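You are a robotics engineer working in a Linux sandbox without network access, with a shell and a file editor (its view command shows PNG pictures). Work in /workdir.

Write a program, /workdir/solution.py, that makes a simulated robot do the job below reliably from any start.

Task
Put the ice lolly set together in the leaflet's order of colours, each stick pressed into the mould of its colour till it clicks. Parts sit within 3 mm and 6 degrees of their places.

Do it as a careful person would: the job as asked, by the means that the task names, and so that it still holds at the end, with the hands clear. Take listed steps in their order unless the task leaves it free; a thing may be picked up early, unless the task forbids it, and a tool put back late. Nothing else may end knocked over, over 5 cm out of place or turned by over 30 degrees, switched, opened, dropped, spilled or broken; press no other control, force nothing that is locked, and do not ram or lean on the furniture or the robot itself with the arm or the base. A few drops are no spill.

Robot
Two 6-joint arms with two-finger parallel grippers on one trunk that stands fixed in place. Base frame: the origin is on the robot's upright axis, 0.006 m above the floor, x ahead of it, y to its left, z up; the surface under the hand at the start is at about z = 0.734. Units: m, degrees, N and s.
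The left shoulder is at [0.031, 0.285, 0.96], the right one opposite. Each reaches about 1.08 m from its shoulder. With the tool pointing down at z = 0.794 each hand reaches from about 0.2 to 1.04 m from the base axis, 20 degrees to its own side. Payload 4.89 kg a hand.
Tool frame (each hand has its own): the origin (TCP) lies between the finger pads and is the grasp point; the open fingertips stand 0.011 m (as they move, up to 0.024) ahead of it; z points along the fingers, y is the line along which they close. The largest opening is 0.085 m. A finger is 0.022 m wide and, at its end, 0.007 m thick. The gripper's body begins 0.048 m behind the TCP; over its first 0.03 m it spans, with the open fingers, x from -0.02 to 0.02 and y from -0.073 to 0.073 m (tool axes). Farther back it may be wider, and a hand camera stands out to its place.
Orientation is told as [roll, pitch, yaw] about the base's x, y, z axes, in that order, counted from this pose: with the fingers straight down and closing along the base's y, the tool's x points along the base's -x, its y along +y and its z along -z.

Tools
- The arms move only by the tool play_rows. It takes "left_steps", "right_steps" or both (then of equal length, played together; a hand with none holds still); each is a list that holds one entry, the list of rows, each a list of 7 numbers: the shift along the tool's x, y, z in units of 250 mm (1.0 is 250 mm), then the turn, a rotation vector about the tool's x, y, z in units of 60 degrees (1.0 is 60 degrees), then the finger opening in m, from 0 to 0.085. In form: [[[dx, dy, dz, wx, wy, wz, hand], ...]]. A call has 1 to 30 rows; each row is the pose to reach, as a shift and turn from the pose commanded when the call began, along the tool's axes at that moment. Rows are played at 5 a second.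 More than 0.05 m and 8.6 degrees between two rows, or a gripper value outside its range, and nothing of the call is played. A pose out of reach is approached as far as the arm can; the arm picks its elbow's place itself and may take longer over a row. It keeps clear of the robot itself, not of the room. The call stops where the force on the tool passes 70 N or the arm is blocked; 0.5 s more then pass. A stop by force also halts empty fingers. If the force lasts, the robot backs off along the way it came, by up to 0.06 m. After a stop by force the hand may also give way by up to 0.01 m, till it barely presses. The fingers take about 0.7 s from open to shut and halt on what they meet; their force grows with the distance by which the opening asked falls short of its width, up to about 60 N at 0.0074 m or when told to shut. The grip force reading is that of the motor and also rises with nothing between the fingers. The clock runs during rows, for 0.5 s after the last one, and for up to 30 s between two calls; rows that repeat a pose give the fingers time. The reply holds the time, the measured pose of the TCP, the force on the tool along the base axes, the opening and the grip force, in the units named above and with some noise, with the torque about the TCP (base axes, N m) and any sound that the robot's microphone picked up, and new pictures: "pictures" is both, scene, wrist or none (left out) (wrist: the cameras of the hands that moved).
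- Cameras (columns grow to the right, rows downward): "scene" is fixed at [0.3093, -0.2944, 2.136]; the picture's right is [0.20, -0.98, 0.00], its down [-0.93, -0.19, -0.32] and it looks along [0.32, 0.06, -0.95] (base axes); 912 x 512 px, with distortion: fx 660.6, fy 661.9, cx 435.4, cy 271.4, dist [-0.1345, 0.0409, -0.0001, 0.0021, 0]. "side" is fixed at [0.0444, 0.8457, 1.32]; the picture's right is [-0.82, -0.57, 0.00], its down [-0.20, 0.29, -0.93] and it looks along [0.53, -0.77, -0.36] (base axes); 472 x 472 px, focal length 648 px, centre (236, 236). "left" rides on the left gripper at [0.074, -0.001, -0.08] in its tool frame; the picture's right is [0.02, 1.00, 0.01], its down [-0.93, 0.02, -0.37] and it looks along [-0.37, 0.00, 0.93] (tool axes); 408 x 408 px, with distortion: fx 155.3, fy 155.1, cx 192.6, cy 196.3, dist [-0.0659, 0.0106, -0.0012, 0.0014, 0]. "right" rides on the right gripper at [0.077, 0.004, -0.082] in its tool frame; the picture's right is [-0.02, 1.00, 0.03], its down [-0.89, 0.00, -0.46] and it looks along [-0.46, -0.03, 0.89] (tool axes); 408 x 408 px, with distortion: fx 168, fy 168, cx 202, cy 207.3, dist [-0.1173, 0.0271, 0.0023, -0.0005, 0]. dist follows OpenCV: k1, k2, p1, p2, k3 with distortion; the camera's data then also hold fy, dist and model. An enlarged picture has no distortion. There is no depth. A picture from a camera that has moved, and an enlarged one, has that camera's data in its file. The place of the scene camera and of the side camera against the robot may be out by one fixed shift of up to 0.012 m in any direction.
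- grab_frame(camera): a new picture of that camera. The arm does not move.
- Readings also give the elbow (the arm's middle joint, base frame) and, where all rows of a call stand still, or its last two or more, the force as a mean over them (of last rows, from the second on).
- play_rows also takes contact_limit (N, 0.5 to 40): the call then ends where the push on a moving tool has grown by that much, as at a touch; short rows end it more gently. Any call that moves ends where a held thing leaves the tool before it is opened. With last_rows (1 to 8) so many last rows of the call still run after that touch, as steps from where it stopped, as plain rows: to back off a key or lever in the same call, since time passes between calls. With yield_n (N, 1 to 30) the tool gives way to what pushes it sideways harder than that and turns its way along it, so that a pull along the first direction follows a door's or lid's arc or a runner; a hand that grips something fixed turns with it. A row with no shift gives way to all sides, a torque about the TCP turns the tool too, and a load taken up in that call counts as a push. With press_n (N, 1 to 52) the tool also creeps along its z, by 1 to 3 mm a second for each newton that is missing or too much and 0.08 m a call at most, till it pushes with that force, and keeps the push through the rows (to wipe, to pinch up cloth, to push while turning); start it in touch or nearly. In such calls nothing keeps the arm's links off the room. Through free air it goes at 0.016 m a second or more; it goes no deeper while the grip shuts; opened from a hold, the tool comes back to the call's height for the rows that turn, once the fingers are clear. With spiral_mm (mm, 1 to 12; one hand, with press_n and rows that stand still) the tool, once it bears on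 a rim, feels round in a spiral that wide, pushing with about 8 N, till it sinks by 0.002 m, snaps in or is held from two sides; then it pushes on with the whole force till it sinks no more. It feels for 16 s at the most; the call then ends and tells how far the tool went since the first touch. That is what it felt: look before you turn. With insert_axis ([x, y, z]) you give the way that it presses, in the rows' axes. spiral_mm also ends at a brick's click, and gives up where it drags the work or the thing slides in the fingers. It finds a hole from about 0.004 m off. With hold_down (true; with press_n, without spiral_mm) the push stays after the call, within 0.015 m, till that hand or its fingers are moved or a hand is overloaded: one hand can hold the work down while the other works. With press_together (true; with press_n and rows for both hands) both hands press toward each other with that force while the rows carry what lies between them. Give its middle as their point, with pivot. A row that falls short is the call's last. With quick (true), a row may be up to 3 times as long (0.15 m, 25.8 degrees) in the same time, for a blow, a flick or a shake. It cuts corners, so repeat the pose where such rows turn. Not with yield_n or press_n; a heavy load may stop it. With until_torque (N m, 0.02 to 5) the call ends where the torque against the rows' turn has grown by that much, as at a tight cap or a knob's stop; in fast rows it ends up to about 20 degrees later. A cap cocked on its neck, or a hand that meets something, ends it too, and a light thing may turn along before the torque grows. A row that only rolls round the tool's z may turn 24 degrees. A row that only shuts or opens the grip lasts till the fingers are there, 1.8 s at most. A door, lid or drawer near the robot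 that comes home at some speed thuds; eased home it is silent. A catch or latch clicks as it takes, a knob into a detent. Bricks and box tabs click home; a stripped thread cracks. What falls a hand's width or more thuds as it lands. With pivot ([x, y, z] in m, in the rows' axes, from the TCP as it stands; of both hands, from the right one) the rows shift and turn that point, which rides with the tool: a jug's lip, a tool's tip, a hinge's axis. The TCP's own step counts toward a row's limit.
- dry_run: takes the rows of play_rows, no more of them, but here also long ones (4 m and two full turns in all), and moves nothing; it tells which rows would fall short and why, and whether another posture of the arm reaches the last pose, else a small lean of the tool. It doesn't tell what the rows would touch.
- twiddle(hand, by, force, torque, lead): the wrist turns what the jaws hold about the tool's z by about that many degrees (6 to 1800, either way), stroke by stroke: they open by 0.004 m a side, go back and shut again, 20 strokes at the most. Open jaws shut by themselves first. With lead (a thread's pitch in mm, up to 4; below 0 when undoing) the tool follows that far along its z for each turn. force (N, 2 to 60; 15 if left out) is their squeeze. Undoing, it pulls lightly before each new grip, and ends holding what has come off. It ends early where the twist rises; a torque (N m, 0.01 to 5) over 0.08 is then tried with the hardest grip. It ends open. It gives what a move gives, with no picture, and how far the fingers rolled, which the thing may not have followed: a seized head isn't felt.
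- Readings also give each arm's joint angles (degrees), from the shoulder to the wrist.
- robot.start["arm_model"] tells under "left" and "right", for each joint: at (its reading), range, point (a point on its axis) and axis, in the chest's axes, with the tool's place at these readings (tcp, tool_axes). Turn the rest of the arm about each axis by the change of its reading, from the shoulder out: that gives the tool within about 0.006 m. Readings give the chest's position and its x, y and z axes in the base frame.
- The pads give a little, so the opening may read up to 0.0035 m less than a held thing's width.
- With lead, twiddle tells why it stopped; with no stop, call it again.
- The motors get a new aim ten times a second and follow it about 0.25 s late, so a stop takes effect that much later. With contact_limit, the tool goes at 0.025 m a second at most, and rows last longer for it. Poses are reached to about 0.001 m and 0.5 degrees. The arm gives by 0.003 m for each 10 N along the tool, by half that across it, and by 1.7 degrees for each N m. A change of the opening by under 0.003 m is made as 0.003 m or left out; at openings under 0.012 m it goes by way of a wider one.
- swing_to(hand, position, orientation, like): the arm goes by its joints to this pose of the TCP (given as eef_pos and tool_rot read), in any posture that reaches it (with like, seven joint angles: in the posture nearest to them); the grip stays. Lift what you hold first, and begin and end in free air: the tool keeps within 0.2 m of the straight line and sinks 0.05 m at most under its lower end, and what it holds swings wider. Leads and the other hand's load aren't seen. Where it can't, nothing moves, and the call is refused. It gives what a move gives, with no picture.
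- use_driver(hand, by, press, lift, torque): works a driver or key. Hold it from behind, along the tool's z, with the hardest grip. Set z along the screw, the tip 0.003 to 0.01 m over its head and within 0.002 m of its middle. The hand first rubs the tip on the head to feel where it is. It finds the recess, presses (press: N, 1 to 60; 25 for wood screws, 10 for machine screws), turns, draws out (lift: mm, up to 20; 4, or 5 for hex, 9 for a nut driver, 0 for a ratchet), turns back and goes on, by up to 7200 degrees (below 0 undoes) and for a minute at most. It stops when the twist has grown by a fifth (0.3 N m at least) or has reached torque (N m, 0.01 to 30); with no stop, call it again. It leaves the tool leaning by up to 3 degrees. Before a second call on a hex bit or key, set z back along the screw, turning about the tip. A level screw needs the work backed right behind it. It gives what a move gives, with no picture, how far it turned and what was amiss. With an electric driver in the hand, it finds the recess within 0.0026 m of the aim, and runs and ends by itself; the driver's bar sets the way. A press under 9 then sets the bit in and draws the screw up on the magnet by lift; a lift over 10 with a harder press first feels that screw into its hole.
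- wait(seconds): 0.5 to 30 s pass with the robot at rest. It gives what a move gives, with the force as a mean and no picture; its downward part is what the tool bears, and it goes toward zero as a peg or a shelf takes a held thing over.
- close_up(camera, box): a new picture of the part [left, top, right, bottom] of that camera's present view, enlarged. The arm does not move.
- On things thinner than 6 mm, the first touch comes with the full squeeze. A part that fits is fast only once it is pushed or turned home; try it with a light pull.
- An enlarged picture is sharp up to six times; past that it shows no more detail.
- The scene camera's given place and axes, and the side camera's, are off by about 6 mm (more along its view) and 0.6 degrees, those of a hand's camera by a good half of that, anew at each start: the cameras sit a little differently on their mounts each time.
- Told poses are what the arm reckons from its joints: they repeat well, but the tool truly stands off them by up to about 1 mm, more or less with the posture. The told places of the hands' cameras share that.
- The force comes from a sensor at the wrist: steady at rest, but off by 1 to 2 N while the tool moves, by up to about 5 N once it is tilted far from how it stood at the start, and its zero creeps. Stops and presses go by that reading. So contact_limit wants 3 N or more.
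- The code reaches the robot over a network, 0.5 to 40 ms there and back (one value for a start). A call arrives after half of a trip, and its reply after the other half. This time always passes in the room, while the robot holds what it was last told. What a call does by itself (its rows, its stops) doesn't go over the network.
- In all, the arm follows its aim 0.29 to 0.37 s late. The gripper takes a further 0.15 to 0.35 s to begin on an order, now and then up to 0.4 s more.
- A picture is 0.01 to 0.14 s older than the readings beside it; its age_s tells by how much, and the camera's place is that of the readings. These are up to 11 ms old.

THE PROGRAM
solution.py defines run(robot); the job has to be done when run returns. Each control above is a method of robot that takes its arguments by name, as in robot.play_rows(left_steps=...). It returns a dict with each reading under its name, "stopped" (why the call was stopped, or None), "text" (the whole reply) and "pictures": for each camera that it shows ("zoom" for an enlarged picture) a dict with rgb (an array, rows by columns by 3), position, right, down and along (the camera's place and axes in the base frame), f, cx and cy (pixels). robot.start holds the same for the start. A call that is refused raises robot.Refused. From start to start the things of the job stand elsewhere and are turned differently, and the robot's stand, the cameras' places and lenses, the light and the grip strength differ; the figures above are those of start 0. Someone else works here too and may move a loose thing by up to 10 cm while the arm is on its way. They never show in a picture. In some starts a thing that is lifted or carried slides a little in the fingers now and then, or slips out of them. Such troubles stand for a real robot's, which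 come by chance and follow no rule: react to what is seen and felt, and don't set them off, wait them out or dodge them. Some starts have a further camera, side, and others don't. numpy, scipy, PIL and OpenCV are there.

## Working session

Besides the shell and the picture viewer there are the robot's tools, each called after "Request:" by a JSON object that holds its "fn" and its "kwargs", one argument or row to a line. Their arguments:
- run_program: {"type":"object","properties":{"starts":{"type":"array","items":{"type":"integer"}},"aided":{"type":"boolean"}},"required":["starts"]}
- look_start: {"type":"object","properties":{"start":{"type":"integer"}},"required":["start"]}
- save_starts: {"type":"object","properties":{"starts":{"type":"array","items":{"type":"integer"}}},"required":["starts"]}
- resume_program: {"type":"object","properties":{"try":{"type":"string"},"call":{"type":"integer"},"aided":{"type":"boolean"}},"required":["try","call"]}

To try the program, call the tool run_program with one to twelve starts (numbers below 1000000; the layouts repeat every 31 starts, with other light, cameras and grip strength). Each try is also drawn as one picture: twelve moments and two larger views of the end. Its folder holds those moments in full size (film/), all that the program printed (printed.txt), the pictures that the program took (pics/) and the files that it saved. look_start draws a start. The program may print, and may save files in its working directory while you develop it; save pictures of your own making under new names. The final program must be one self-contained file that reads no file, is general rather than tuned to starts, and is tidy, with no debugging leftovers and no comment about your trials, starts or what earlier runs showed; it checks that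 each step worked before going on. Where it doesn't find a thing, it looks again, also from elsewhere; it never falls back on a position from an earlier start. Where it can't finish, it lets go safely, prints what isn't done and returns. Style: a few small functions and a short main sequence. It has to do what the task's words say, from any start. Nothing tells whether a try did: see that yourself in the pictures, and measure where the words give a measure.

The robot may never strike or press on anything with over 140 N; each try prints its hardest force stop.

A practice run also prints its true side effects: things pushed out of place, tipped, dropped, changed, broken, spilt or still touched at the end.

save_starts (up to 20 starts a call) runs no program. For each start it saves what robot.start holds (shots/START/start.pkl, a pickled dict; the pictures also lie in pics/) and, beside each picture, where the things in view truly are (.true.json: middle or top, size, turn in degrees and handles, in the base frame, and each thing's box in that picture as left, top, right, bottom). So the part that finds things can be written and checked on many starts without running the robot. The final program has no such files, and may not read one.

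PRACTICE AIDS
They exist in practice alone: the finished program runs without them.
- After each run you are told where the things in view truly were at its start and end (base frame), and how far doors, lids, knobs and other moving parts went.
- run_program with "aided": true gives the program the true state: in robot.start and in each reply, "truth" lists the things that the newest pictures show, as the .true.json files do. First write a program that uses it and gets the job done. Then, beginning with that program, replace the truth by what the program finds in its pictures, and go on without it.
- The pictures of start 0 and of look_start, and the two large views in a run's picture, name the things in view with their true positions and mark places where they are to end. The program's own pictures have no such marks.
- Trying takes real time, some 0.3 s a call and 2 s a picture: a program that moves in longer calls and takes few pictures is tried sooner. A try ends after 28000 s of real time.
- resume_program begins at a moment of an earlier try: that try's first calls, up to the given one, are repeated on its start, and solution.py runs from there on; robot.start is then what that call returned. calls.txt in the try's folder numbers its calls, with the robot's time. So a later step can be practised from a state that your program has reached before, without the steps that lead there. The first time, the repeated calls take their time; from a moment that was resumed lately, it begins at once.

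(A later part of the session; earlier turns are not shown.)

```bash
cd /workdir && wc -l src/*.py
```

```text
   68 src/10_geometry.py
  187 src/20_shapes.py
  294 src/30_vision.py
  255 src/40_bench.py
  174 src/50_arm.py
  174 src/60_grasps.py
  357 src/70_job.py
 1509 total
```

```bash
cd /workdir && cat src/10_*.py src/20_*.py
```

```text
"""Put the ice lolly set together: rack on the stand, moulds in the rack, sticks in the moulds.

Things are located by fitting the edges of their shapes to close-ups. Poses are 4 x 4 matrices in
the base frame, in metres and degrees; shapes are drawn in millimetres at the set's nominal size.
"""
import itertools
from collections import namedtuple
from functools import lru_cache

import cv2
import numpy as np
from numpy.linalg import inv, norm
from scipy.optimize import linear_sum_assignment
from scipy.spatial import ConvexHull
from scipy.spatial.transform import Rotation

MM = 0.001
HUES = {"red": 0, "orange": 23, "yellow": 45, "green": 107, "blue": 215, "purple": 288}


class Trouble(Exception):
    """A step did not go as planned."""


# ---------------------------------------------------------------- poses

def pose(position=(0, 0, 0), rotation=np.eye(3)):
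    matrix = np.eye(4)
    matrix[:3, :3], matrix[:3, 3] = rotation, position
    return matrix


def shift(x=0, y=0, z=0):
    return pose((x, y, z))


def turn(axis, degrees):
    return twisted(np.r_[0, 0, 0, np.radians(degrees) * np.eye(3)["xyz".index(axis)]])


def twisted(twist):
    """The pose of a shift and a rotation vector."""
    return pose(twist[:3], cv2.Rodrigues(np.array(twist[3:], float))[0])


def twist_of(matrix):
    return np.r_[matrix[:3, 3], Rotation.from_matrix(matrix[:3, :3]).as_rotvec()]


def apply(matrix, points):
    return points @ matrix[:3, :3].T + matrix[:3, 3]


def unit(vectors):
    return vectors / (norm(vectors, axis=-1, keepdims=True) + 1e-12)


def dot(a, b):
    return (a * b).sum(-1)


def ramp(value, low, high):
    return np.clip((value - low) / (high - low), 0, 1)


DOWN = turn("y", 180)


# ---------------------------------------------------------------- shapes

def ring(width, depth, z, radius=0, x=0, y=0):
    """The corners of a level rectangle, rounded by a radius."""
    corners = []
    for quarter, (sx, sy) in enumerate([(1, 1), (-1, 1), (-1, -1), (1, -1)]):
        for angle in np.radians(90 * quarter + np.array([0, 30, 60, 90] if radius else [0])):
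            corners.append((x + sx * (width / 2 - radius) + radius * np.cos(angle),
                            y + sy * (depth / 2 - radius) + radius * np.sin(angle), z))
    return corners


def block(width, depth, bottom, top, radius=0, x=0, y=0):
    return ring(width, depth, bottom, radius, x, y) + ring(width, depth, top, radius, x, y)


def hull_edges(hull):
    """Each edge of a convex hull: its two ends and the normals of its two faces."""
    normals = hull.equations[:, :3]
    for face, neighbours in enumerate(hull.neighbors):
        for corner, other in enumerate(neighbours):
            if other > face and normals[face] @ normals[other] < 0.9999:
                start, end = hull.points[np.delete(hull.simplices[face], corner)]
                yield start, end, normals[face], normals[other], hull.points.mean(0)


class Shape:
    """A body of convex pieces with outlines marked on its top, and sample points on all edges.

    Where the pieces join without a seam, the edges are taken from an outline instead.
    """

    def __init__(self, pieces, marks=(), spacing=2.5, outline=None):
        hulls = [ConvexHull(np.array(piece) * MM) for piece in pieces]
        self.planes = [np.unique(hull.equations.round(7), axis=0) for hull in hulls]
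        self.lows = np.array([hull.min_bound for hull in hulls])
        self.highs = np.array([hull.max_bound for hull in hulls])
        self.middle = (self.lows.min(0) + self.highs.max(0)) / 2
        self.radius = norm(self.highs.max(0) - self.middle)
        edges = [edge for piece in outline or pieces for edge in hull_edges(ConvexHull(np.array(piece) * MM))]
        for mark in marks:
            corners, up = np.array(mark) * MM, np.array([0, 0, 1.0])
            sides = zip(corners, np.roll(corners, 1, 0)) if len(corners) > 2 else [corners]
            edges += [(start, end, up, -up, start) for start, end in sides]
        samples, lengths = [], []
        for start, end, first, second, core in edges:
            length = norm(end - start)
            count = max(round(length / (spacing * MM)), int(length > 0.5 * MM))
            for share in (np.arange(count) + 0.5) / max(count, 1):
                point = start + share * (end - start)
                samples.append((point, unit(end - start), first, second, 0.75 * point + 0.25 * core))
                lengths.append(length / count)
        self.points, self.tangents, self.first, self.second, self.inner = np.swapaxes(samples, 0, 1)
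        self.lengths = np.array(lengths)
        self.sharp = dot(self.first, self.second) < 0.6
        self.probes = self.points + 1.5 * MM * self.first * (dot(self.first, self.second) == -1)[:, None]


PITCH, PIN_X, POST_TOP, PIN_TOP = 38, 127, 72, 88
RACK_WIDTH, RACK_TOP = 58, 8
COLLAR, MOULD_TOP, GUARD, STICK_TOP = 62, 84, 51, 90
SLOTS = [PITCH * (k - 2.5) for k in range(6)]
POCKETS = list(itertools.product((-80, 0, 80), (-36, 36)))

SHAPES = {
    "stand": Shape([block(289, 88.5, 0, 14)]
                   + [block(18, 18, 14, POST_TOP, 9, x) for x in (-PIN_X, PIN_X)]
                   + [block(8, 8, POST_TOP, PIN_TOP - 1.5, 4, x) + ring(5, 5, PIN_TOP, 2.5, x)
                      for x in (-PIN_X, PIN_X)],
                   [[(-135, -41.4, 14), (135, -41.4, 14)]], 5),
    "rack": Shape([block(276, 8.5, 0, RACK_TOP, y=y) for y in (-24.75, 24.75)]
                  + [block(17, RACK_WIDTH, 0, RACK_TOP, x=x + PITCH / 2) for x in SLOTS[:-1]]
                  + [block(32.5, RACK_WIDTH, 0, RACK_TOP, x=x) for x in (-121.75, 121.75)],
                  [ring(21, 41, RACK_TOP, x=x) for x in SLOTS] + [ring(9, 9, RACK_TOP, x=x) for x in (-PIN_X, PIN_X)],
                  6, [block(276, RACK_WIDTH, 0, RACK_TOP)]),
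    "mould": Shape([ring(12.5, 24, 0, 3) + ring(18, 35, 5, 4) + block(20, 40, 16, COLLAR, 5),
                    block(27, 47, COLLAR, MOULD_TOP, 5)], [ring(15, 35, MOULD_TOP - 1.5, 4.5)]),
    "stick": Shape([ring(2, 6, 0, 0.8) + block(3.6, 10, 3, 44, 1.5),
                    ring(11.2, 31.2, 44, 3.7) + block(14.2, 34.2, 45.5, GUARD, 4.5),
                    block(27, 47, GUARD, 54, 5),
                    ring(9.7, 18, 54, 3.5) + ring(11.5, 21, 85.5, 3.5) + ring(8.2, 16, STICK_TOP, 3)],
                   [ring(8.2, 16, STICK_TOP, 3)]),
    "mould board": Shape([block(280, 240, 0, 6, x=-5, y=41), block(240, 135, 6, 46)],
                         [ring(42, 22, 46, x=x, y=y) for x, y in POCKETS], 8),
    "stick board": Shape([block(280, 150, 0, 6, x=-5), block(232, 122, 6, 46)],
                         [ring(11, 5, 46, x=x, y=y) for x, y in POCKETS], 8),
    "table": Shape([block(3000, 3000, -500, 0)], spacing=3000),
    "leaflet": Shape([block(420, 300, -2, 0, y=150)],
                     [ring(402, 261, 0, y=137), [(-201, 137, 0), (201, 137, 0)]]
                     + [[(x, 7, 0), (x, 268, 0)] for x in (-100.5, 0, 100.5)], 12),
}


def fingertip(opening):
    """How far the fingertips stand ahead of the TCP at an opening."""
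    return np.sqrt(0.05715 ** 2 - (opening / 2 - 0.005) ** 2) - 0.0324


def pads(opening):
    """The two finger pads, each in two layers, for an opening in millimetres."""
    tip = fingertip(opening * MM) / MM
    outline = [(side * x, tip - z) for side in (-1, 1) for x, z in ((7, 0), (9.25, 1), (11, 3.5), (11, 37))]
    return [[(x, side * (opening / 2 + y), z) for x, z in outline for y in layer]
            for side in (-1, 1) for layer in ((0, 1.5), (1.5, 6.5))]


@lru_cache(None)
def gripper_shape(opening, with_camera):
    """The whole hand, for an opening in millimetres."""
    tip, face = fingertip(opening * MM) / MM, opening / 2
    pieces = [ring(30, 30, -49) + block(40, 86, -102, -80), block(80, 80, -250, -100, 40),
              block(24, 35, -130, -84, x=-44)] + [block(45, 40, -128, -80, x=85)] * with_camera
    pad = [(x, face + y, tip - z) for x, z in ((8, 0), (11, 3), (11, 37)) for y in (0, 6.7)]
    back = [(7, face + y, tip - z) for y, z in ((6, 6.5), (11, 6.5), (13.6, 11), (13.6, 42), (6, 42))]
    links = [(13, face + 1, tip - 40), (13, face + 14, tip - 40), (13, face + 33, tip - 46),
             (19.5, face + 1, tip - 62), (19.5, 6, -88), (19.5, 20, -88), (8, 68, tip - 94)]
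    pieces += [[(sx * x, sy * y, z) for x, y, z in piece for sx in (-1, 1)]
               for piece in (pad, back, links) for sy in (-1, 1)]
    return Shape(pieces, spacing=5)


class Thing:
    """A shape at a pose and a size."""

    def __init__(self, kind, place, size=1.0, colour=None, shape=None):
        self.kind, self.place, self.size, self.colour = kind, place, size, colour
        self.shape = shape or SHAPES[kind]

    def __str__(self):
        return f"{self.colour} {self.kind}" if self.colour in HUES else self.kind

    def at(self, place):
        return Thing(self.kind, place, self.size, self.colour, self.shape)

    def outward(self, points):
        return apply(self.place, self.size * np.asarray(points))

    def inward(self, points):
        return (points - self.place[:3, 3]) @ self.place[:3, :3] / self.size

    @property
    def middle(self):
        return self.outward(self.shape.middle)

    @property
    def points(self):
        return self.outward(self.shape.points)

    def hides(self, points, eye):
        """Which of the points it hides from an eye."""
        points, eye = self.inward(points), self.inward(eye)
        hidden = np.zeros(len(points), bool)
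        toward = self.shape.middle - eye
        near = toward @ toward - (unit(points - eye) @ toward) ** 2 < self.shape.radius ** 2
        for planes in self.shape.planes if near.any() else ():
            height = points[near] @ planes[:, :3].T + planes[:, 3] + 0.15 * MM
            slope = (eye - points[near]) @ planes[:, :3].T + 1e-12
            enter = np.where(slope < 0, -height / slope, 0).max(1)
            leave = np.where(slope > 0, -height / slope, 1).min(1)
            hidden[near] |= enter < leave
        return hidden

    def gap(self, points, enough=0.01):
        """How near the points come to it, if nearer than enough; below zero inside."""
        local, shape, least = self.inward(points), self.shape, enough / self.size
        local = local[norm(local - shape.middle, axis=1) < shape.radius + least]
        for planes, low, high in zip(shape.planes, shape.lows, shape.highs) if len(local) else ():
            near = local[((local > low - max(least, 0)) & (local < high + max(least, 0))).all(1)]
            least = (near @ planes[:, :3].T + planes[:, 3]).max(1).min(initial=least)
        return least * self.size


def gripper(place, opening, with_camera=True):
    return Thing("gripper", place, shape=gripper_shape(round(opening / MM), with_camera))


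def clearance(thing, others, enough):
    """The least gap between a thing and the others, if less than enough."""
    points, middle = thing.points, thing.middle
    for other in others:
        if norm(other.middle - middle) < 1.1 * (thing.shape.radius + other.shape.radius) + enough:
            gap = other.gap(points, enough + 0.01)
            if gap < enough + 0.009:
                enough = min(gap, thing.gap(other.points, enough))
    return enough
```

```bash
cd /workdir && cat src/30_*.py
```

```text
# ---------------------------------------------------------------- pictures

def told_pose(picture):
    return pose(picture["position"], np.transpose([picture[k] for k in ("right", "down", "along")]))


def sample(image, pixels):
    pixels = np.float32(pixels)
    return cv2.remap(image, pixels[..., 0], pixels[..., 1], cv2.INTER_LINEAR)


def edge_field(rgb):
    """The squared colour gradient with its angle doubled, so that both polarities look alike."""
    smooth = cv2.GaussianBlur(np.sqrt(rgb + 0.03), (0, 0), 0.8)
    dx, dy = cv2.Scharr(smooth, -1, 1, 0) / 32, cv2.Scharr(smooth, -1, 0, 1) / 32
    return np.dstack([dot(dx, dx) - dot(dy, dy), 2 * dot(dx, dy)])


def strength(field, angle):
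    """How strong an edge is whose normal has that angle."""
    return np.sqrt(np.maximum(field[..., 0] * np.cos(2 * angle) + field[..., 1] * np.sin(2 * angle), 0))


def hue_gap(hue, reference):
    return (hue - reference + 180) % 360 - 180


class View:
    """A close-up with the pose of its camera."""

    def __init__(self, camera, picture, fingers=()):
        self.camera, self.told, self.fingers = camera, told_pose(picture), list(fingers)
        self.focal, self.centre = picture["f"], np.array([picture["cx"], picture["cy"]])
        self.raw = np.float32(picture["rgb"]) / 255
        self.edges = edge_field(self.raw)
        self.grain = 0.003 + 2 * np.sqrt(np.median(norm(self.edges[::4, ::4], axis=2)))

    @property
    def place(self):
        return self.told @ self.camera.error

    @property
    def eye(self):
        return self.place[:3, 3]

    def project(self, points):
        local = apply(inv(self.place), points)
        return self.centre + self.focal * local[..., :2] / np.maximum(local[..., 2:], MM)

    def flat(self, plane, half_width, half_height, cell):
        """The picture as if it were painted on a plane, in cells of a given size."""
        xs, ys = (cell * np.arange(-round(h / cell), round(h / cell) + 1) for h in (half_width, half_height))
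        grid = np.dstack(np.broadcast_arrays(xs, ys[:, None], 0))
        blur = 0.35 * cell * self.focal / norm(plane[:3, 3] - self.eye)
        return sample(cv2.GaussianBlur(self.raw, (0, 0), blur), self.project(apply(plane, grid)))

    def colours(self, points):
        return sample(self.raw, self.project(points)[None])

    def visible(self, thing, others=()):
        """The indices of the thing's edge samples that should show."""
        shape = thing.shape
        ray = thing.inward(self.eye) - shape.points
        first, second = dot(ray, shape.first) > 0, dot(ray, shape.second) > 0
        shown = np.flatnonzero((first != second) | (shape.sharp & first))
        points = thing.outward(shape.probes[shown])
        pixels = self.project(points)
        keep = ((pixels > 3) & (pixels < np.array(self.raw.shape[1::-1]) - 4)).all(1)
        for other in [thing, *others, *self.fingers]:
            keep[keep] = ~other.hides(points[keep], self.eye)
        return shown[keep]


class Camera:
    """A camera, fixed or on an arm, with its mounting error and its white balance."""

    def __init__(self, robot, name, arm=None):
        self.robot, self.name, self.arm = robot, name, arm
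        self.frame = robot.start["pictures"].get(name) or robot.grab_frame(camera=name)["pictures"][name]
        self.mount = inv(arm.place) @ told_pose(self.frame) if arm else told_pose(self.frame)
        self.error, self.gains, self.hues = np.eye(4), np.ones(3), dict(HUES)

    @property
    def place(self):
        return (self.arm.place if self.arm else np.eye(4)) @ self.mount @ self.error

    def tones(self, rgb):
        """Hue, saturation and overexposure of pixels. Overexposure turns warm hues toward yellow."""
        hue, saturation, _ = cv2.split(cv2.cvtColor(np.float32(rgb * self.gains), cv2.COLOR_RGB2HSV))
        return hue, saturation, ramp(rgb.max(2), 0.88, 0.98)

    def likeness(self, rgb, colour):
        """How much each pixel looks like a colour, from 0 to 1."""
        hue, saturation, glare = self.tones(rgb)
        if colour == "grey":
            return ramp(-saturation, -0.35, -0.2) * rgb.any(2)
        if colour == "pale blue":
            return ramp(-abs(hue - 190), -70, -45) * ramp(saturation, 0.01, 0.06)
        off = hue_gap(hue, self.hues[colour])
        if HUES[colour] < 60:
            return ramp(8 * glare - abs(off - 8 * glare), -15, -9) * ramp(saturation, 0.3, 0.85)
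        return ramp(-abs(off), -35, -20) * ramp(saturation, 0.2, 0.4)

    def close_up(self, box):
        picture = self.robot.close_up(camera=self.name, box=[int(v) for v in box])["pictures"]["zoom"]
        return View(self, picture, [gripper(self.arm.place, self.arm.width, False)] if self.arm else [])

    def overview(self):
        return self.close_up([0, 0, *self.frame["rgb"].shape[1::-1]])

    def look(self, point, radius):
        """A close-up of what lies within a radius of a point."""
        frame, local = self.frame, apply(inv(self.place), point)
        depth, size = max(local[2], 0.02), np.array(frame["rgb"].shape[1::-1])
        k1, k2 = (0, 0) if frame.get("dist") is None else frame["dist"][:2]
        square = min(norm(local[:2] / depth) ** 2, 3)
        pixel = frame["f"] * local[:2] / depth * (1 + k1 * square + k2 * square ** 2) + (frame["cx"], frame["cy"])
        half = np.clip(frame["f"] * radius / depth, size.min() / 12, size.min() / 2)
        pixel = np.clip(pixel, half, size - half)
        return self.close_up([*(pixel - half), *(pixel + half)])


# ---------------------------------------------------------------- fitting shapes to pictures

Match = namedtuple("Match", "view thing shown pixels normals weights")
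Freedom = namedtuple("Freedom", "doubt effect change")


def projected(view, thing, shown):
    """The shown edge samples as points, as pixels and with their normals in the picture."""
    points = thing.outward(thing.shape.points[shown])
    pixels = view.project(points)
    along = unit(view.project(points + MM * thing.shape.tangents[shown] @ thing.place[:3, :3].T) - pixels)
    return points, pixels, along[:, ::-1] * (1, -1)


def scan(view, thing, reach, others=()):
    """The thing at the few shifts within a reach that put it best on the picture's edges."""
    shown = view.visible(thing, others)
    if len(shown) < 20:
        return []
    points, _, normals = projected(view, thing, shown[::len(shown) // 150 + 1])
    shifts = reach * np.array(list(itertools.product(np.linspace(-1, 1, 21), repeat=3))) @ view.place[:3, :3].T
    field = cv2.GaussianBlur(view.edges, (0, 0), 0.03 * reach * view.focal / norm(thing.middle - view.eye))
    edges = strength(sample(field, view.project(points + shifts[:, None])), np.arctan2(*normals.T[::-1]))
    scores = (edges / (edges + 2 * view.grain)).mean(1)
    return [thing.at(pose(step) @ thing.place) for step in shifts[np.argsort(-scores)[:5]]]


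def match(view, thing, shown, reach):
    """For each shown edge sample, the picture's edge that lies within reach of it."""
    _, pixels, normals = projected(view, thing, shown)
    span = max(3, round(reach * view.focal / norm(thing.middle - view.eye)))
    offsets = np.arange(-span - 1, span + 2)
    lines = pixels[:, None] + offsets[:, None] * normals[:, None]
    profile = strength(sample(view.edges, lines), np.arctan2(normals[:, 1:], normals[:, :1]))
    before, here, after = profile[:, :-2], profile[:, 1:-1], profile[:, 2:]
    quality = ((here > before) & (here >= after)) * here ** 2 / (here + view.grain) ** 2
    best = np.arange(len(shown)), (quality * np.exp(-(offsets[1:-1] / span) ** 2)).argmax(1)
    fraction = (after - before)[best] / (2 * (2 * here - before - after)[best] + 1e-9)
    found = pixels + normals * (best[1] - span + np.clip(fraction, -0.5, 0.5))[:, None]
    return Match(view, thing, shown, found, normals, ramp(quality[best], 0.1, 0.5))


def misfit(found):
    """The matched points, how far each lies off its edge, and the direction in which that grows."""
    view, place = found.view, found.view.place
    points = found.thing.outward(found.thing.shape.points[found.shown])
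    across = np.c_[found.normals, dot(found.normals, view.centre - found.pixels) / view.focal]
    across = unit(across) @ place[:3, :3].T
    return points, dot(points - place[:3, 3], across), across


def agreement(matches, tolerance):
    """The share of the shown edges that the pictures bear out."""
    lengths = np.concatenate([m.thing.shape.lengths[m.shown] for m in matches])
    hits = np.concatenate([m.weights * np.exp(-(misfit(m)[1] / tolerance) ** 2) for m in matches])
    return lengths @ hits / (lengths.sum() + 0.01)


def rigid(concerns, frame, change, shift_doubt, turn_doubt):
    """The freedom to shift (mm) and turn (degrees) in a frame, for the matches that it concerns."""
    def effect(found, points, across):
        lever = np.cross(points - frame(found)[:3, 3], across)
        return np.c_[across @ frame(found)[:3, :3], lever @ frame(found)[:3, :3]] * concerns(found)
    return Freedom(np.r_[np.ones(3) * shift_doubt * MM, np.ones(3) * np.radians(turn_doubt)], effect, change)


def movable(things, shift_doubt, turn_doubt, frame=None):
    """The freedom of things to move as one."""
    frame = pose(things[0].middle) if frame is None else frame

    def change(step):
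        for thing in things:
            thing.place = frame @ twisted(step) @ inv(frame) @ thing.place
    return rigid(lambda m: m.thing in things, lambda m: frame, change, shift_doubt, turn_doubt)


def resizable(things, doubt):
    """The freedom of things to grow by one common share."""
    def effect(found, points, across):
        return dot(points - found.thing.place[:3, 3], across)[:, None] * (found.thing in things)

    def change(step):
        for thing in things:
            thing.size *= 1 + step[0]
    return Freedom(np.array([doubt]), effect, change)


def mounting(camera, shift_doubt, turn_doubt):
    """The freedom of a camera to sit off its told pose in all its views."""
    def change(step):
        camera.error = camera.error @ inv(twisted(step))
    return rigid(lambda m: m.view.camera is camera, lambda m: m.view.place, change, shift_doubt, turn_doubt)


def standpoint(view, shift_doubt, turn_doubt):
    """The freedom of one view to have been taken a little off its told pose."""
    def change(step):
        view.told = view.told @ inv(twisted(step))
    return rigid(lambda m: m.view is view, lambda m: view.place, change, shift_doubt, turn_doubt)


def adjust(freedoms, reaches, matcher):
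    """Robust least squares on the freedoms, with matches that are taken anew for each reach."""
    doubt = np.concatenate([freedom.doubt for freedom in freedoms])
    ends = np.cumsum([len(freedom.doubt) for freedom in freedoms])
    total = np.zeros(len(doubt))
    for reach in reaches:
        matches = matcher(reach * MM)
        for spread in (reach / 2 * MM, reach / 4 * MM):
            normal, slope = np.eye(len(doubt)), total.copy()
            for found in matches:
                points, off, across = misfit(found)
                effect = np.hstack([freedom.effect(found, points, across) for freedom in freedoms]) * doubt
                weights = 0.1 * found.weights * spread ** 2 / (spread ** 2 + off ** 2) ** 2
                normal += effect.T * weights @ effect
                slope += effect.T * weights @ off
            step = -np.linalg.solve(normal, slope)
            total += step
            for freedom, part in zip(freedoms, np.split(step * doubt, ends)):
                freedom.change(part)


def fit(things, view, freedoms, others, reaches=(4, 3, 2, 1.5, 1, 1)):
    """Move the things onto their edges in a view. Gives the agreement and the last matches."""
    def matcher(reach):
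        shown = [view.visible(thing, [t for t in [*things, *others] if t is not thing]) for thing in things]
        return [match(view, thing, samples, reach) for thing, samples in zip(things, shown) if len(samples)]
    adjust(freedoms, reaches, matcher)
    matches = matcher(reaches[-1] * MM)
    return agreement(matches, 0.7 * reaches[-1] * MM) if matches else 0, matches


def search(view, guesses, reach, cell, others=(), taken=()):
    """Slide each guess over the table to where its outline and colour suit best; the best first.

    The others may hide it, and the colour of what is taken does not count for it.
    """
    plane, eye = pose(np.median(guesses[0].outward(guesses[0].shape.points), 0)), view.eye
    slack, half = round(reach / cell), round((reach + 1.4 * max(g.shape.radius for g in guesses)) / cell)
    image = view.flat(plane, half * cell, half * cell, cell)
    field = edge_field(image)
    size = np.sqrt(norm(field, axis=2)) + 1e-6
    maps = [(strength(field, k * np.pi / 12) / size) ** 12 * size / (size + 0.012) for k in range(12)]
    maps = [cv2.blur(cv2.dilate(np.float32(m), np.ones((3, 3))), (3, 3)) for m in maps]
    maps = np.uint8(255 * np.array(maps + [view.camera.likeness(image, guesses[0].colour)]))
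    windows = np.lib.stride_tricks.sliding_window_view(maps, (2 * slack + 1,) * 2, axis=(1, 2))

    def on_plane(points):
        return (eye + (points - eye) * (plane[2, 3] - eye[2]) / (points[:, 2:] - eye[2]) - plane[:3, 3]) / cell

    def mean(layers, cells):
        columns, rows = np.clip(np.rint(cells[:, :2]).astype(int) + half - slack, 0, 2 * (half - slack)).T
        return windows[layers, rows, columns].sum(0, np.uint16) / (255.0 * len(rows))

    for thing in taken:
        cells = np.int32(on_plane(thing.outward(thing.shape.points))[:, :2] + half)
        cv2.fillConvexPoly(maps[12], cv2.convexHull(cells), 0)
    results = []
    for guess in guesses:
        shape, shown = guess.shape, view.visible(guess, others)
        if len(shown) > 20:
            shown = shown[::len(shown) // 150 + 1]
            cells = on_plane(guess.outward(shape.points[shown]))
            along = on_plane(guess.outward(shape.points[shown] + MM * shape.tangents[shown])) - cells
            layers = np.rint(np.arctan2(along[:, 0], -along[:, 1]) * 12 / np.pi).astype(int) % 12
            score = mean(layers, cells) + 0.5 * mean(12, on_plane(guess.outward(shape.inner[shown[::3]])))
            row, column = np.unravel_index(score.argmax(), score.shape)
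            place = shift((column - slack) * cell, (row - slack) * cell) @ guess.place
            results.append((score[row, column], guess.at(place)))
    return sorted(results, key=lambda result: -result[0])
```

```bash
cd /workdir && cat src/40_*.py
```

```text
# ---------------------------------------------------------------- finding things on the table

FIXTURES = {"rack": "grey", "mould board": "grey", "leaflet": "grey", "stand": "pale blue", "stick board": "grey"}

# The tilts and rolls in which parts come to rest.
RESTS = {"mould": [(0, 0), (86, 0), (86, 90)],
         "stick": [(0, 0), (104, 0), (75, 0), (112, 90), (65, 90), (100, 45), (100, -45)]}


def resting(kind, colour, size, spot):
    """A part in all its ways of resting on a spot."""
    guesses = []
    for tilt, roll in RESTS[kind]:
        part = Thing(kind, turn("y", tilt) @ turn("z", roll), size, colour)
        grounded = shift(*-part.middle[:2], -part.points[:, 2].min()) @ part.place
        guesses += [part.at(pose(spot) @ turn("z", yaw) @ grounded) for yaw in range(0, 360 if tilt else 180, 10)]
    return guesses


def spun(thing, yaw):
    return thing.at(pose(thing.middle) @ turn("z", yaw) @ pose(-thing.middle) @ thing.place)


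def best_of(results):
    return max(results, key=lambda result: result[0], default=(0, None))


def upright(thing):
    return thing.place[2, 2] > 0.97


def along_ray(view, point, height):
    """The point at a height that a view shows in the same place as the given one."""
    return view.eye + (point - view.eye) * (height - view.eye[2]) / (point[2] - view.eye[2])


def colour_gaps(view, part, others):
    """How far the colour that a part shows is from each of the six; under 1 it may be the same."""
    rgb = view.colours(part.outward(part.shape.inner[view.visible(part, others)]))
    hue, saturation, glare = view.camera.tones(rgb)
    weights = (1.1 - glare) * (saturation * rgb.max(2)) ** 2 + 1e-9
    mean = np.average(np.exp(1j * np.radians(hue - 8 * glare)), weights=weights)
    pale = abs(mean) < 0.6 or np.median(saturation) < 0.2
    return {colour: abs(hue_gap(np.angle(mean, deg=True), reference)) / (20 if HUES[colour] < 60 else 40) + pale
            for colour, reference in view.camera.hues.items()}


def refine(part, view, others):
    """The best fit of a part from its pose, from that tilted and from its mirror image, with its score."""
    axes, ray = part.place[:3, :3], unit(part.middle - view.eye)
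    starts = [axes]
    if not upright(part):
        starts += [axes @ turn(axis, angle)[:3, :3] for axis in "xyz" for angle in (-12, 12)]
        starts += [(np.eye(3) - 2 * np.outer(ray, ray)) @ axes * (-1, 1, 1)]
    results = []
    for start in starts:
        trial = part.at(pose(part.middle, start) @ pose(-part.size * part.shape.middle))
        freedom = movable([trial], 4, (3, 3, 8) if upright(part) else 15)
        results.append((fit([trial], view, [freedom], others, (4, 3, 2, 2, 1.5, 1.5, 1, 1))[0], trial))
    return best_of(results)


def settle(view, guess, others, reach, size_doubt=0):
    """Fit a large thing to a close-up from a rough guess. Gives the score, the thing and its matches."""
    nearby = search(view, [spun(guess, yaw) for yaw in range(-4, 5)], reach, 2 * MM, others)
    thing = best_of(nearby)[1] or guess.at(guess.place)
    freedoms = [movable([thing], (20, 20, 4 * (thing.kind == "rack")), 4 if thing.kind == "leaflet" else (0, 0, 4)),
                movable([thing], 0, 2 * (thing.kind == "rack")), resizable([thing], size_doubt)]
    score, matches = fit([thing], view, freedoms, others, (7, 5, 4, 3, 2, 1.5, 1.5))
    return score, thing, matches


def balance(view, board):
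    """Set the white balance of a view's camera from the grey top of a board."""
    top = MM * np.array([(x, y, 46) for x in range(-110, 111, 10) for y in (-55, 0, 55)])
    grey = np.median(view.colours(board.outward(top))[0], 0) + 1e-3
    view.camera.gains = grey.mean() / grey


def facing(view, stand):
    """The stand, turned so that the side with the dark stripe and lettering is its front."""
    lettering = MM * np.array([(x, y, 14) for x in range(-42, 43) for y in (-43, -38, -36, -34)])
    return max([stand, spun(stand, 180)], key=lambda turned: view.colours(turned.outward(lettering)).mean(2).std())


def read_order(camera, leaflet):
    """The colours, with their hues, from left to right in the leaflet's view from above; or None."""
    cell = 0.5 * MM
    panel = leaflet.place @ shift(0.151 * leaflet.size, 0.063 * leaflet.size)
    image = camera.look(panel[:3, 3], 0.08).flat(panel, 0.06 * leaflet.size, 0.02, cell * leaflet.size)
    hue, saturation, _ = camera.tones(cv2.blur(image, (10, 20)))
    columns = np.arange(30, 90)[:, None] + round(12 * MM / cell) * np.arange(6)
    vivid = saturation[:, columns].mean(2)
    row, first = np.unravel_index(vivid.argmax(), vivid.shape)
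    hue, saturation = hue[row, columns[first]], saturation[row, columns[first]]
    off = abs(hue_gap(hue[:, None], np.array(list(HUES.values()))))
    patches, colours = linear_sum_assignment(off ** 2)
    if off[patches, colours].max() < 35 and saturation.min() > 0.2:
        return {list(HUES)[k]: shade for k, shade in zip(colours, hue)}
    return None


class Bench:
    """Where the things on the table were last seen, and which of them are put together."""

    def __init__(self, level):
        self.level, self.size, self.size_doubt = level, None, 0.03
        self.things, self.built, self.order = {}, [], None

    def besides(self, *things):
        return [thing for thing in self.things.values() if thing not in things]

    def obstacles(self, *but):
        return self.besides(*but) + [Thing("table", shift(z=self.level))]

    def assembly(self):
        return [self.things["stand"], *self.built]

    def seat(self, part):
        """The pose in which a part belongs."""
        if part.kind == "rack":
            bearer, x, z = "stand", 0, POST_TOP
        elif part.kind == "mould":
            bearer, x, z = "rack", SLOTS[list(self.order).index(part.colour)], RACK_TOP - COLLAR
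        else:
            bearer, x, z = f"{part.colour} mould", 0, MOULD_TOP - GUARD
        return self.things[bearer].place @ pose(np.array([x, 0, z]) * MM * self.size)

    def centre_of(self, view):
        return along_ray(view, view.eye + view.place[:3, 2], self.level)

    def find_fixture(self, overview, kind):
        """Search a whole picture for a large thing. Gives it with its matches in a close-up, or None."""
        spot = pose(self.centre_of(overview)) @ shift(z=0.02 * (kind == "rack"))
        if kind == "leaflet":
            guesses = [Thing(kind, spot @ shift(0.15) @ turn("z", yaw) @ turn("x", 60), 1, FIXTURES[kind])
                       for yaw in range(-126, -53, 3)]
        else:
            guesses = [Thing(kind, spot @ turn("z", yaw), size, FIXTURES[kind])
                       for yaw in range(0, 360 if "board" in kind else 180, 4)
                       for size in ([self.size] if self.size else np.arange(0.91, 1.11, 0.03))]
        others = self.besides(self.things.get(kind), *self.built * (kind == "stand"))
        for _, guess in search(overview, guesses, 0.55, 5 * MM, taken=others)[:10:2]:
            view = overview.camera.look(guess.middle, guess.shape.radius + 0.02)
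            score, thing, matches = best_of(settle(view, spun(guess, flip), others, 0.03, self.size_doubt)
                                            for flip in ([0, 180] if kind == "stick board" else [0]))
            if score > 0.45:
                return facing(view, thing) if kind == "stand" else thing, matches
        return None

    def spots(self, overview, colours):
        """Places where something of a part's size and of one of the colours may be, the likeliest first."""
        cell, centre = 4 * MM, self.centre_of(overview) + (0, 0, 0.03)
        image = overview.flat(pose(centre), 0.6, 0.8, cell)
        busy = ramp(cv2.GaussianBlur(np.sqrt(norm(edge_field(image), axis=2)), (0, 0), 4), 0.01, 0.035)
        disc = cv2.getStructuringElement(cv2.MORPH_ELLIPSE, (19, 19))
        peaks = []
        for colour in colours:
            alike = cv2.GaussianBlur(overview.camera.likeness(image, colour), (0, 0), 1.5)
            table = np.percentile(alike[125:275, 75:200], 70)
            alike = cv2.morphologyEx(ramp(alike, table, 1.01), cv2.MORPH_TOPHAT, disc) * busy
            while alike.max() > 0.05:
                row, column = np.unravel_index(alike.argmax(), alike.shape)
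                peaks.append((alike.max(), centre + (column * cell - 0.6, row * cell - 0.8, 0), colour))
                cv2.circle(alike, (int(column), int(row)), 10, 0, -1)
        return [peak[1:] for peak in sorted(peaks, key=lambda peak: -peak[0]) if 0.25 < peak[1][0] < 1.22]

    def recognise(self, view, spot, kind, colour, others):
        """The best fit of a part near a spot, on the table or on what stands there, with its score."""
        tops = [(thing, thing.points[:, 2].max()) for thing in others]
        levels = [top for thing, top in tops if thing.gap(along_ray(view, spot, top)[None]) < 3 * MM]
        guesses = []
        for level in [self.level + 3 * MM] + levels:
            ground = along_ray(view, spot, level + 0.03) - (0, 0, 0.03)
            guesses += search(view, resting(kind, colour, self.size, ground), 0.05, 1.5 * MM, others)[:10]
        results = []
        for _, part in sorted(guesses, key=lambda guess: -guess[0])[:10]:
            score, _ = fit([part], view, [movable([part], (6, 6, 3), (3, 3, 8) if upright(part) else 12)], others)
            solid = part.points[part.shape.points[:, 2] >= 0.05 * upright(part)]
            if all(thing.gap(solid) > -8 * MM and norm(thing.middle - part.middle) > 0.012 for thing in others):
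                results.append((score, part))
        score, part = best_of(results)
        return refine(part, view, others) if score > 0.4 else (0, None)

    def find_parts(self, overview):
        """Search a whole picture for the parts that are not known."""
        wanted = {kind: [colour for colour in HUES if f"{colour} {kind}" not in self.things] for kind in RESTS}
        found, others, looks = {kind: [] for kind in RESTS}, self.besides(), 0
        for spot, colour in self.spots(overview, sorted({*wanted["mould"], *wanted["stick"]})):
            if looks > 30 or all(sum(f[0] > 0.7 for f in found[kind]) >= len(wanted[kind]) for kind in RESTS):
                break
            around = along_ray(overview, spot, self.level) + 8 * MM * np.array(ring(2, 2, 0))
            if not any(t.hides(around, overview.eye).any() for t in others if t.kind in (*RESTS, "leaflet")):
                view, looks = overview.camera.look(spot, 0.09), looks + 1
                score, part = best_of(self.recognise(view, spot, kind, colour, others) for kind in RESTS)
                if score > 0.55:
                    gaps = colour_gaps(view, part, others)
                    if any(gaps[colour] < 1 for colour in wanted[part.kind]):
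                        found[part.kind].append((score, part, gaps))
                        others.append(part)
        for kind in RESTS:
            self.name_parts(found[kind], wanted[kind])

    def name_parts(self, found, colours):
        """Share out the colours among the parts found."""
        costs = [[min(gaps[colour], 2) ** 2 - 5 * score for colour in colours] for score, _, gaps in found]
        for row, column in zip(*linear_sum_assignment(np.reshape(costs, (len(found), len(colours))))):
            _, part, gaps = found[row]
            if gaps[colours[column]] < 1:
                part.colour = colours[column]
                self.things[str(part)] = part

    def move_stand(self, place):
        """The stand is seen at a new pose, and with it all that is built on it."""
        motion = place @ inv(self.things["stand"].place)
        for thing in self.assembly():
            thing.place = motion @ thing.place

    def follow_stand(self, view, reach=0.015):
        """Update the pose of the assembly from a view; False if it is not near where it was."""
        others = self.besides(*self.assembly())
        trials = [thing.at(thing.place) for thing in self.assembly()]
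        lead = trials[min(1, len(self.built))]
        _, rough = best_of(search(view, [spun(lead, yaw) for yaw in (0, -2, 2)], reach, 1.5 * MM,
                                  others + trials[2:]))
        results = []
        for motion in [np.eye(4)] + ([rough.place @ inv(lead.place)] if rough else []):
            moved = [trial.at(motion @ trial.place) for trial in trials]
            score, _ = fit(moved, view, [movable(moved, (5, 5, 1), (0, 0, 3))], others, (3, 2, 2, 1.5, 1.5, 1.2))
            results.append((score, moved[0]))
        score, stand = best_of(results)
        if score > 0.45:
            self.move_stand(stand.place)
        return score > 0.45

    def follow(self, camera, thing):
        """Update the pose of a loose thing from a close-up; False if it is not near where it was."""
        view, others = camera.look(thing.middle, thing.shape.radius + 0.02), self.besides(thing)
        if thing.kind == "stand":
            return self.follow_stand(view)
        if thing.kind in FIXTURES:
            score, found, _ = settle(view, thing, others, 0.02)
        else:
            rough = search(view, [spun(thing, yaw) for yaw in (0, -8, 8)], 0.015, MM, others)[:1]
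            score, found = best_of(refine(guess, view, others) for guess in [thing] + [r[1] for r in rough])
            score *= score > 0.55 and colour_gaps(view, found, others)[thing.colour] < 1.2
        if score > 0.45:
            thing.place = found.place
        return score > 0.45

    def missing(self):
        names = [*FIXTURES] + [f"{colour} {kind}" for kind in RESTS for colour in HUES]
        return [name for name in names if name not in self.things]
```

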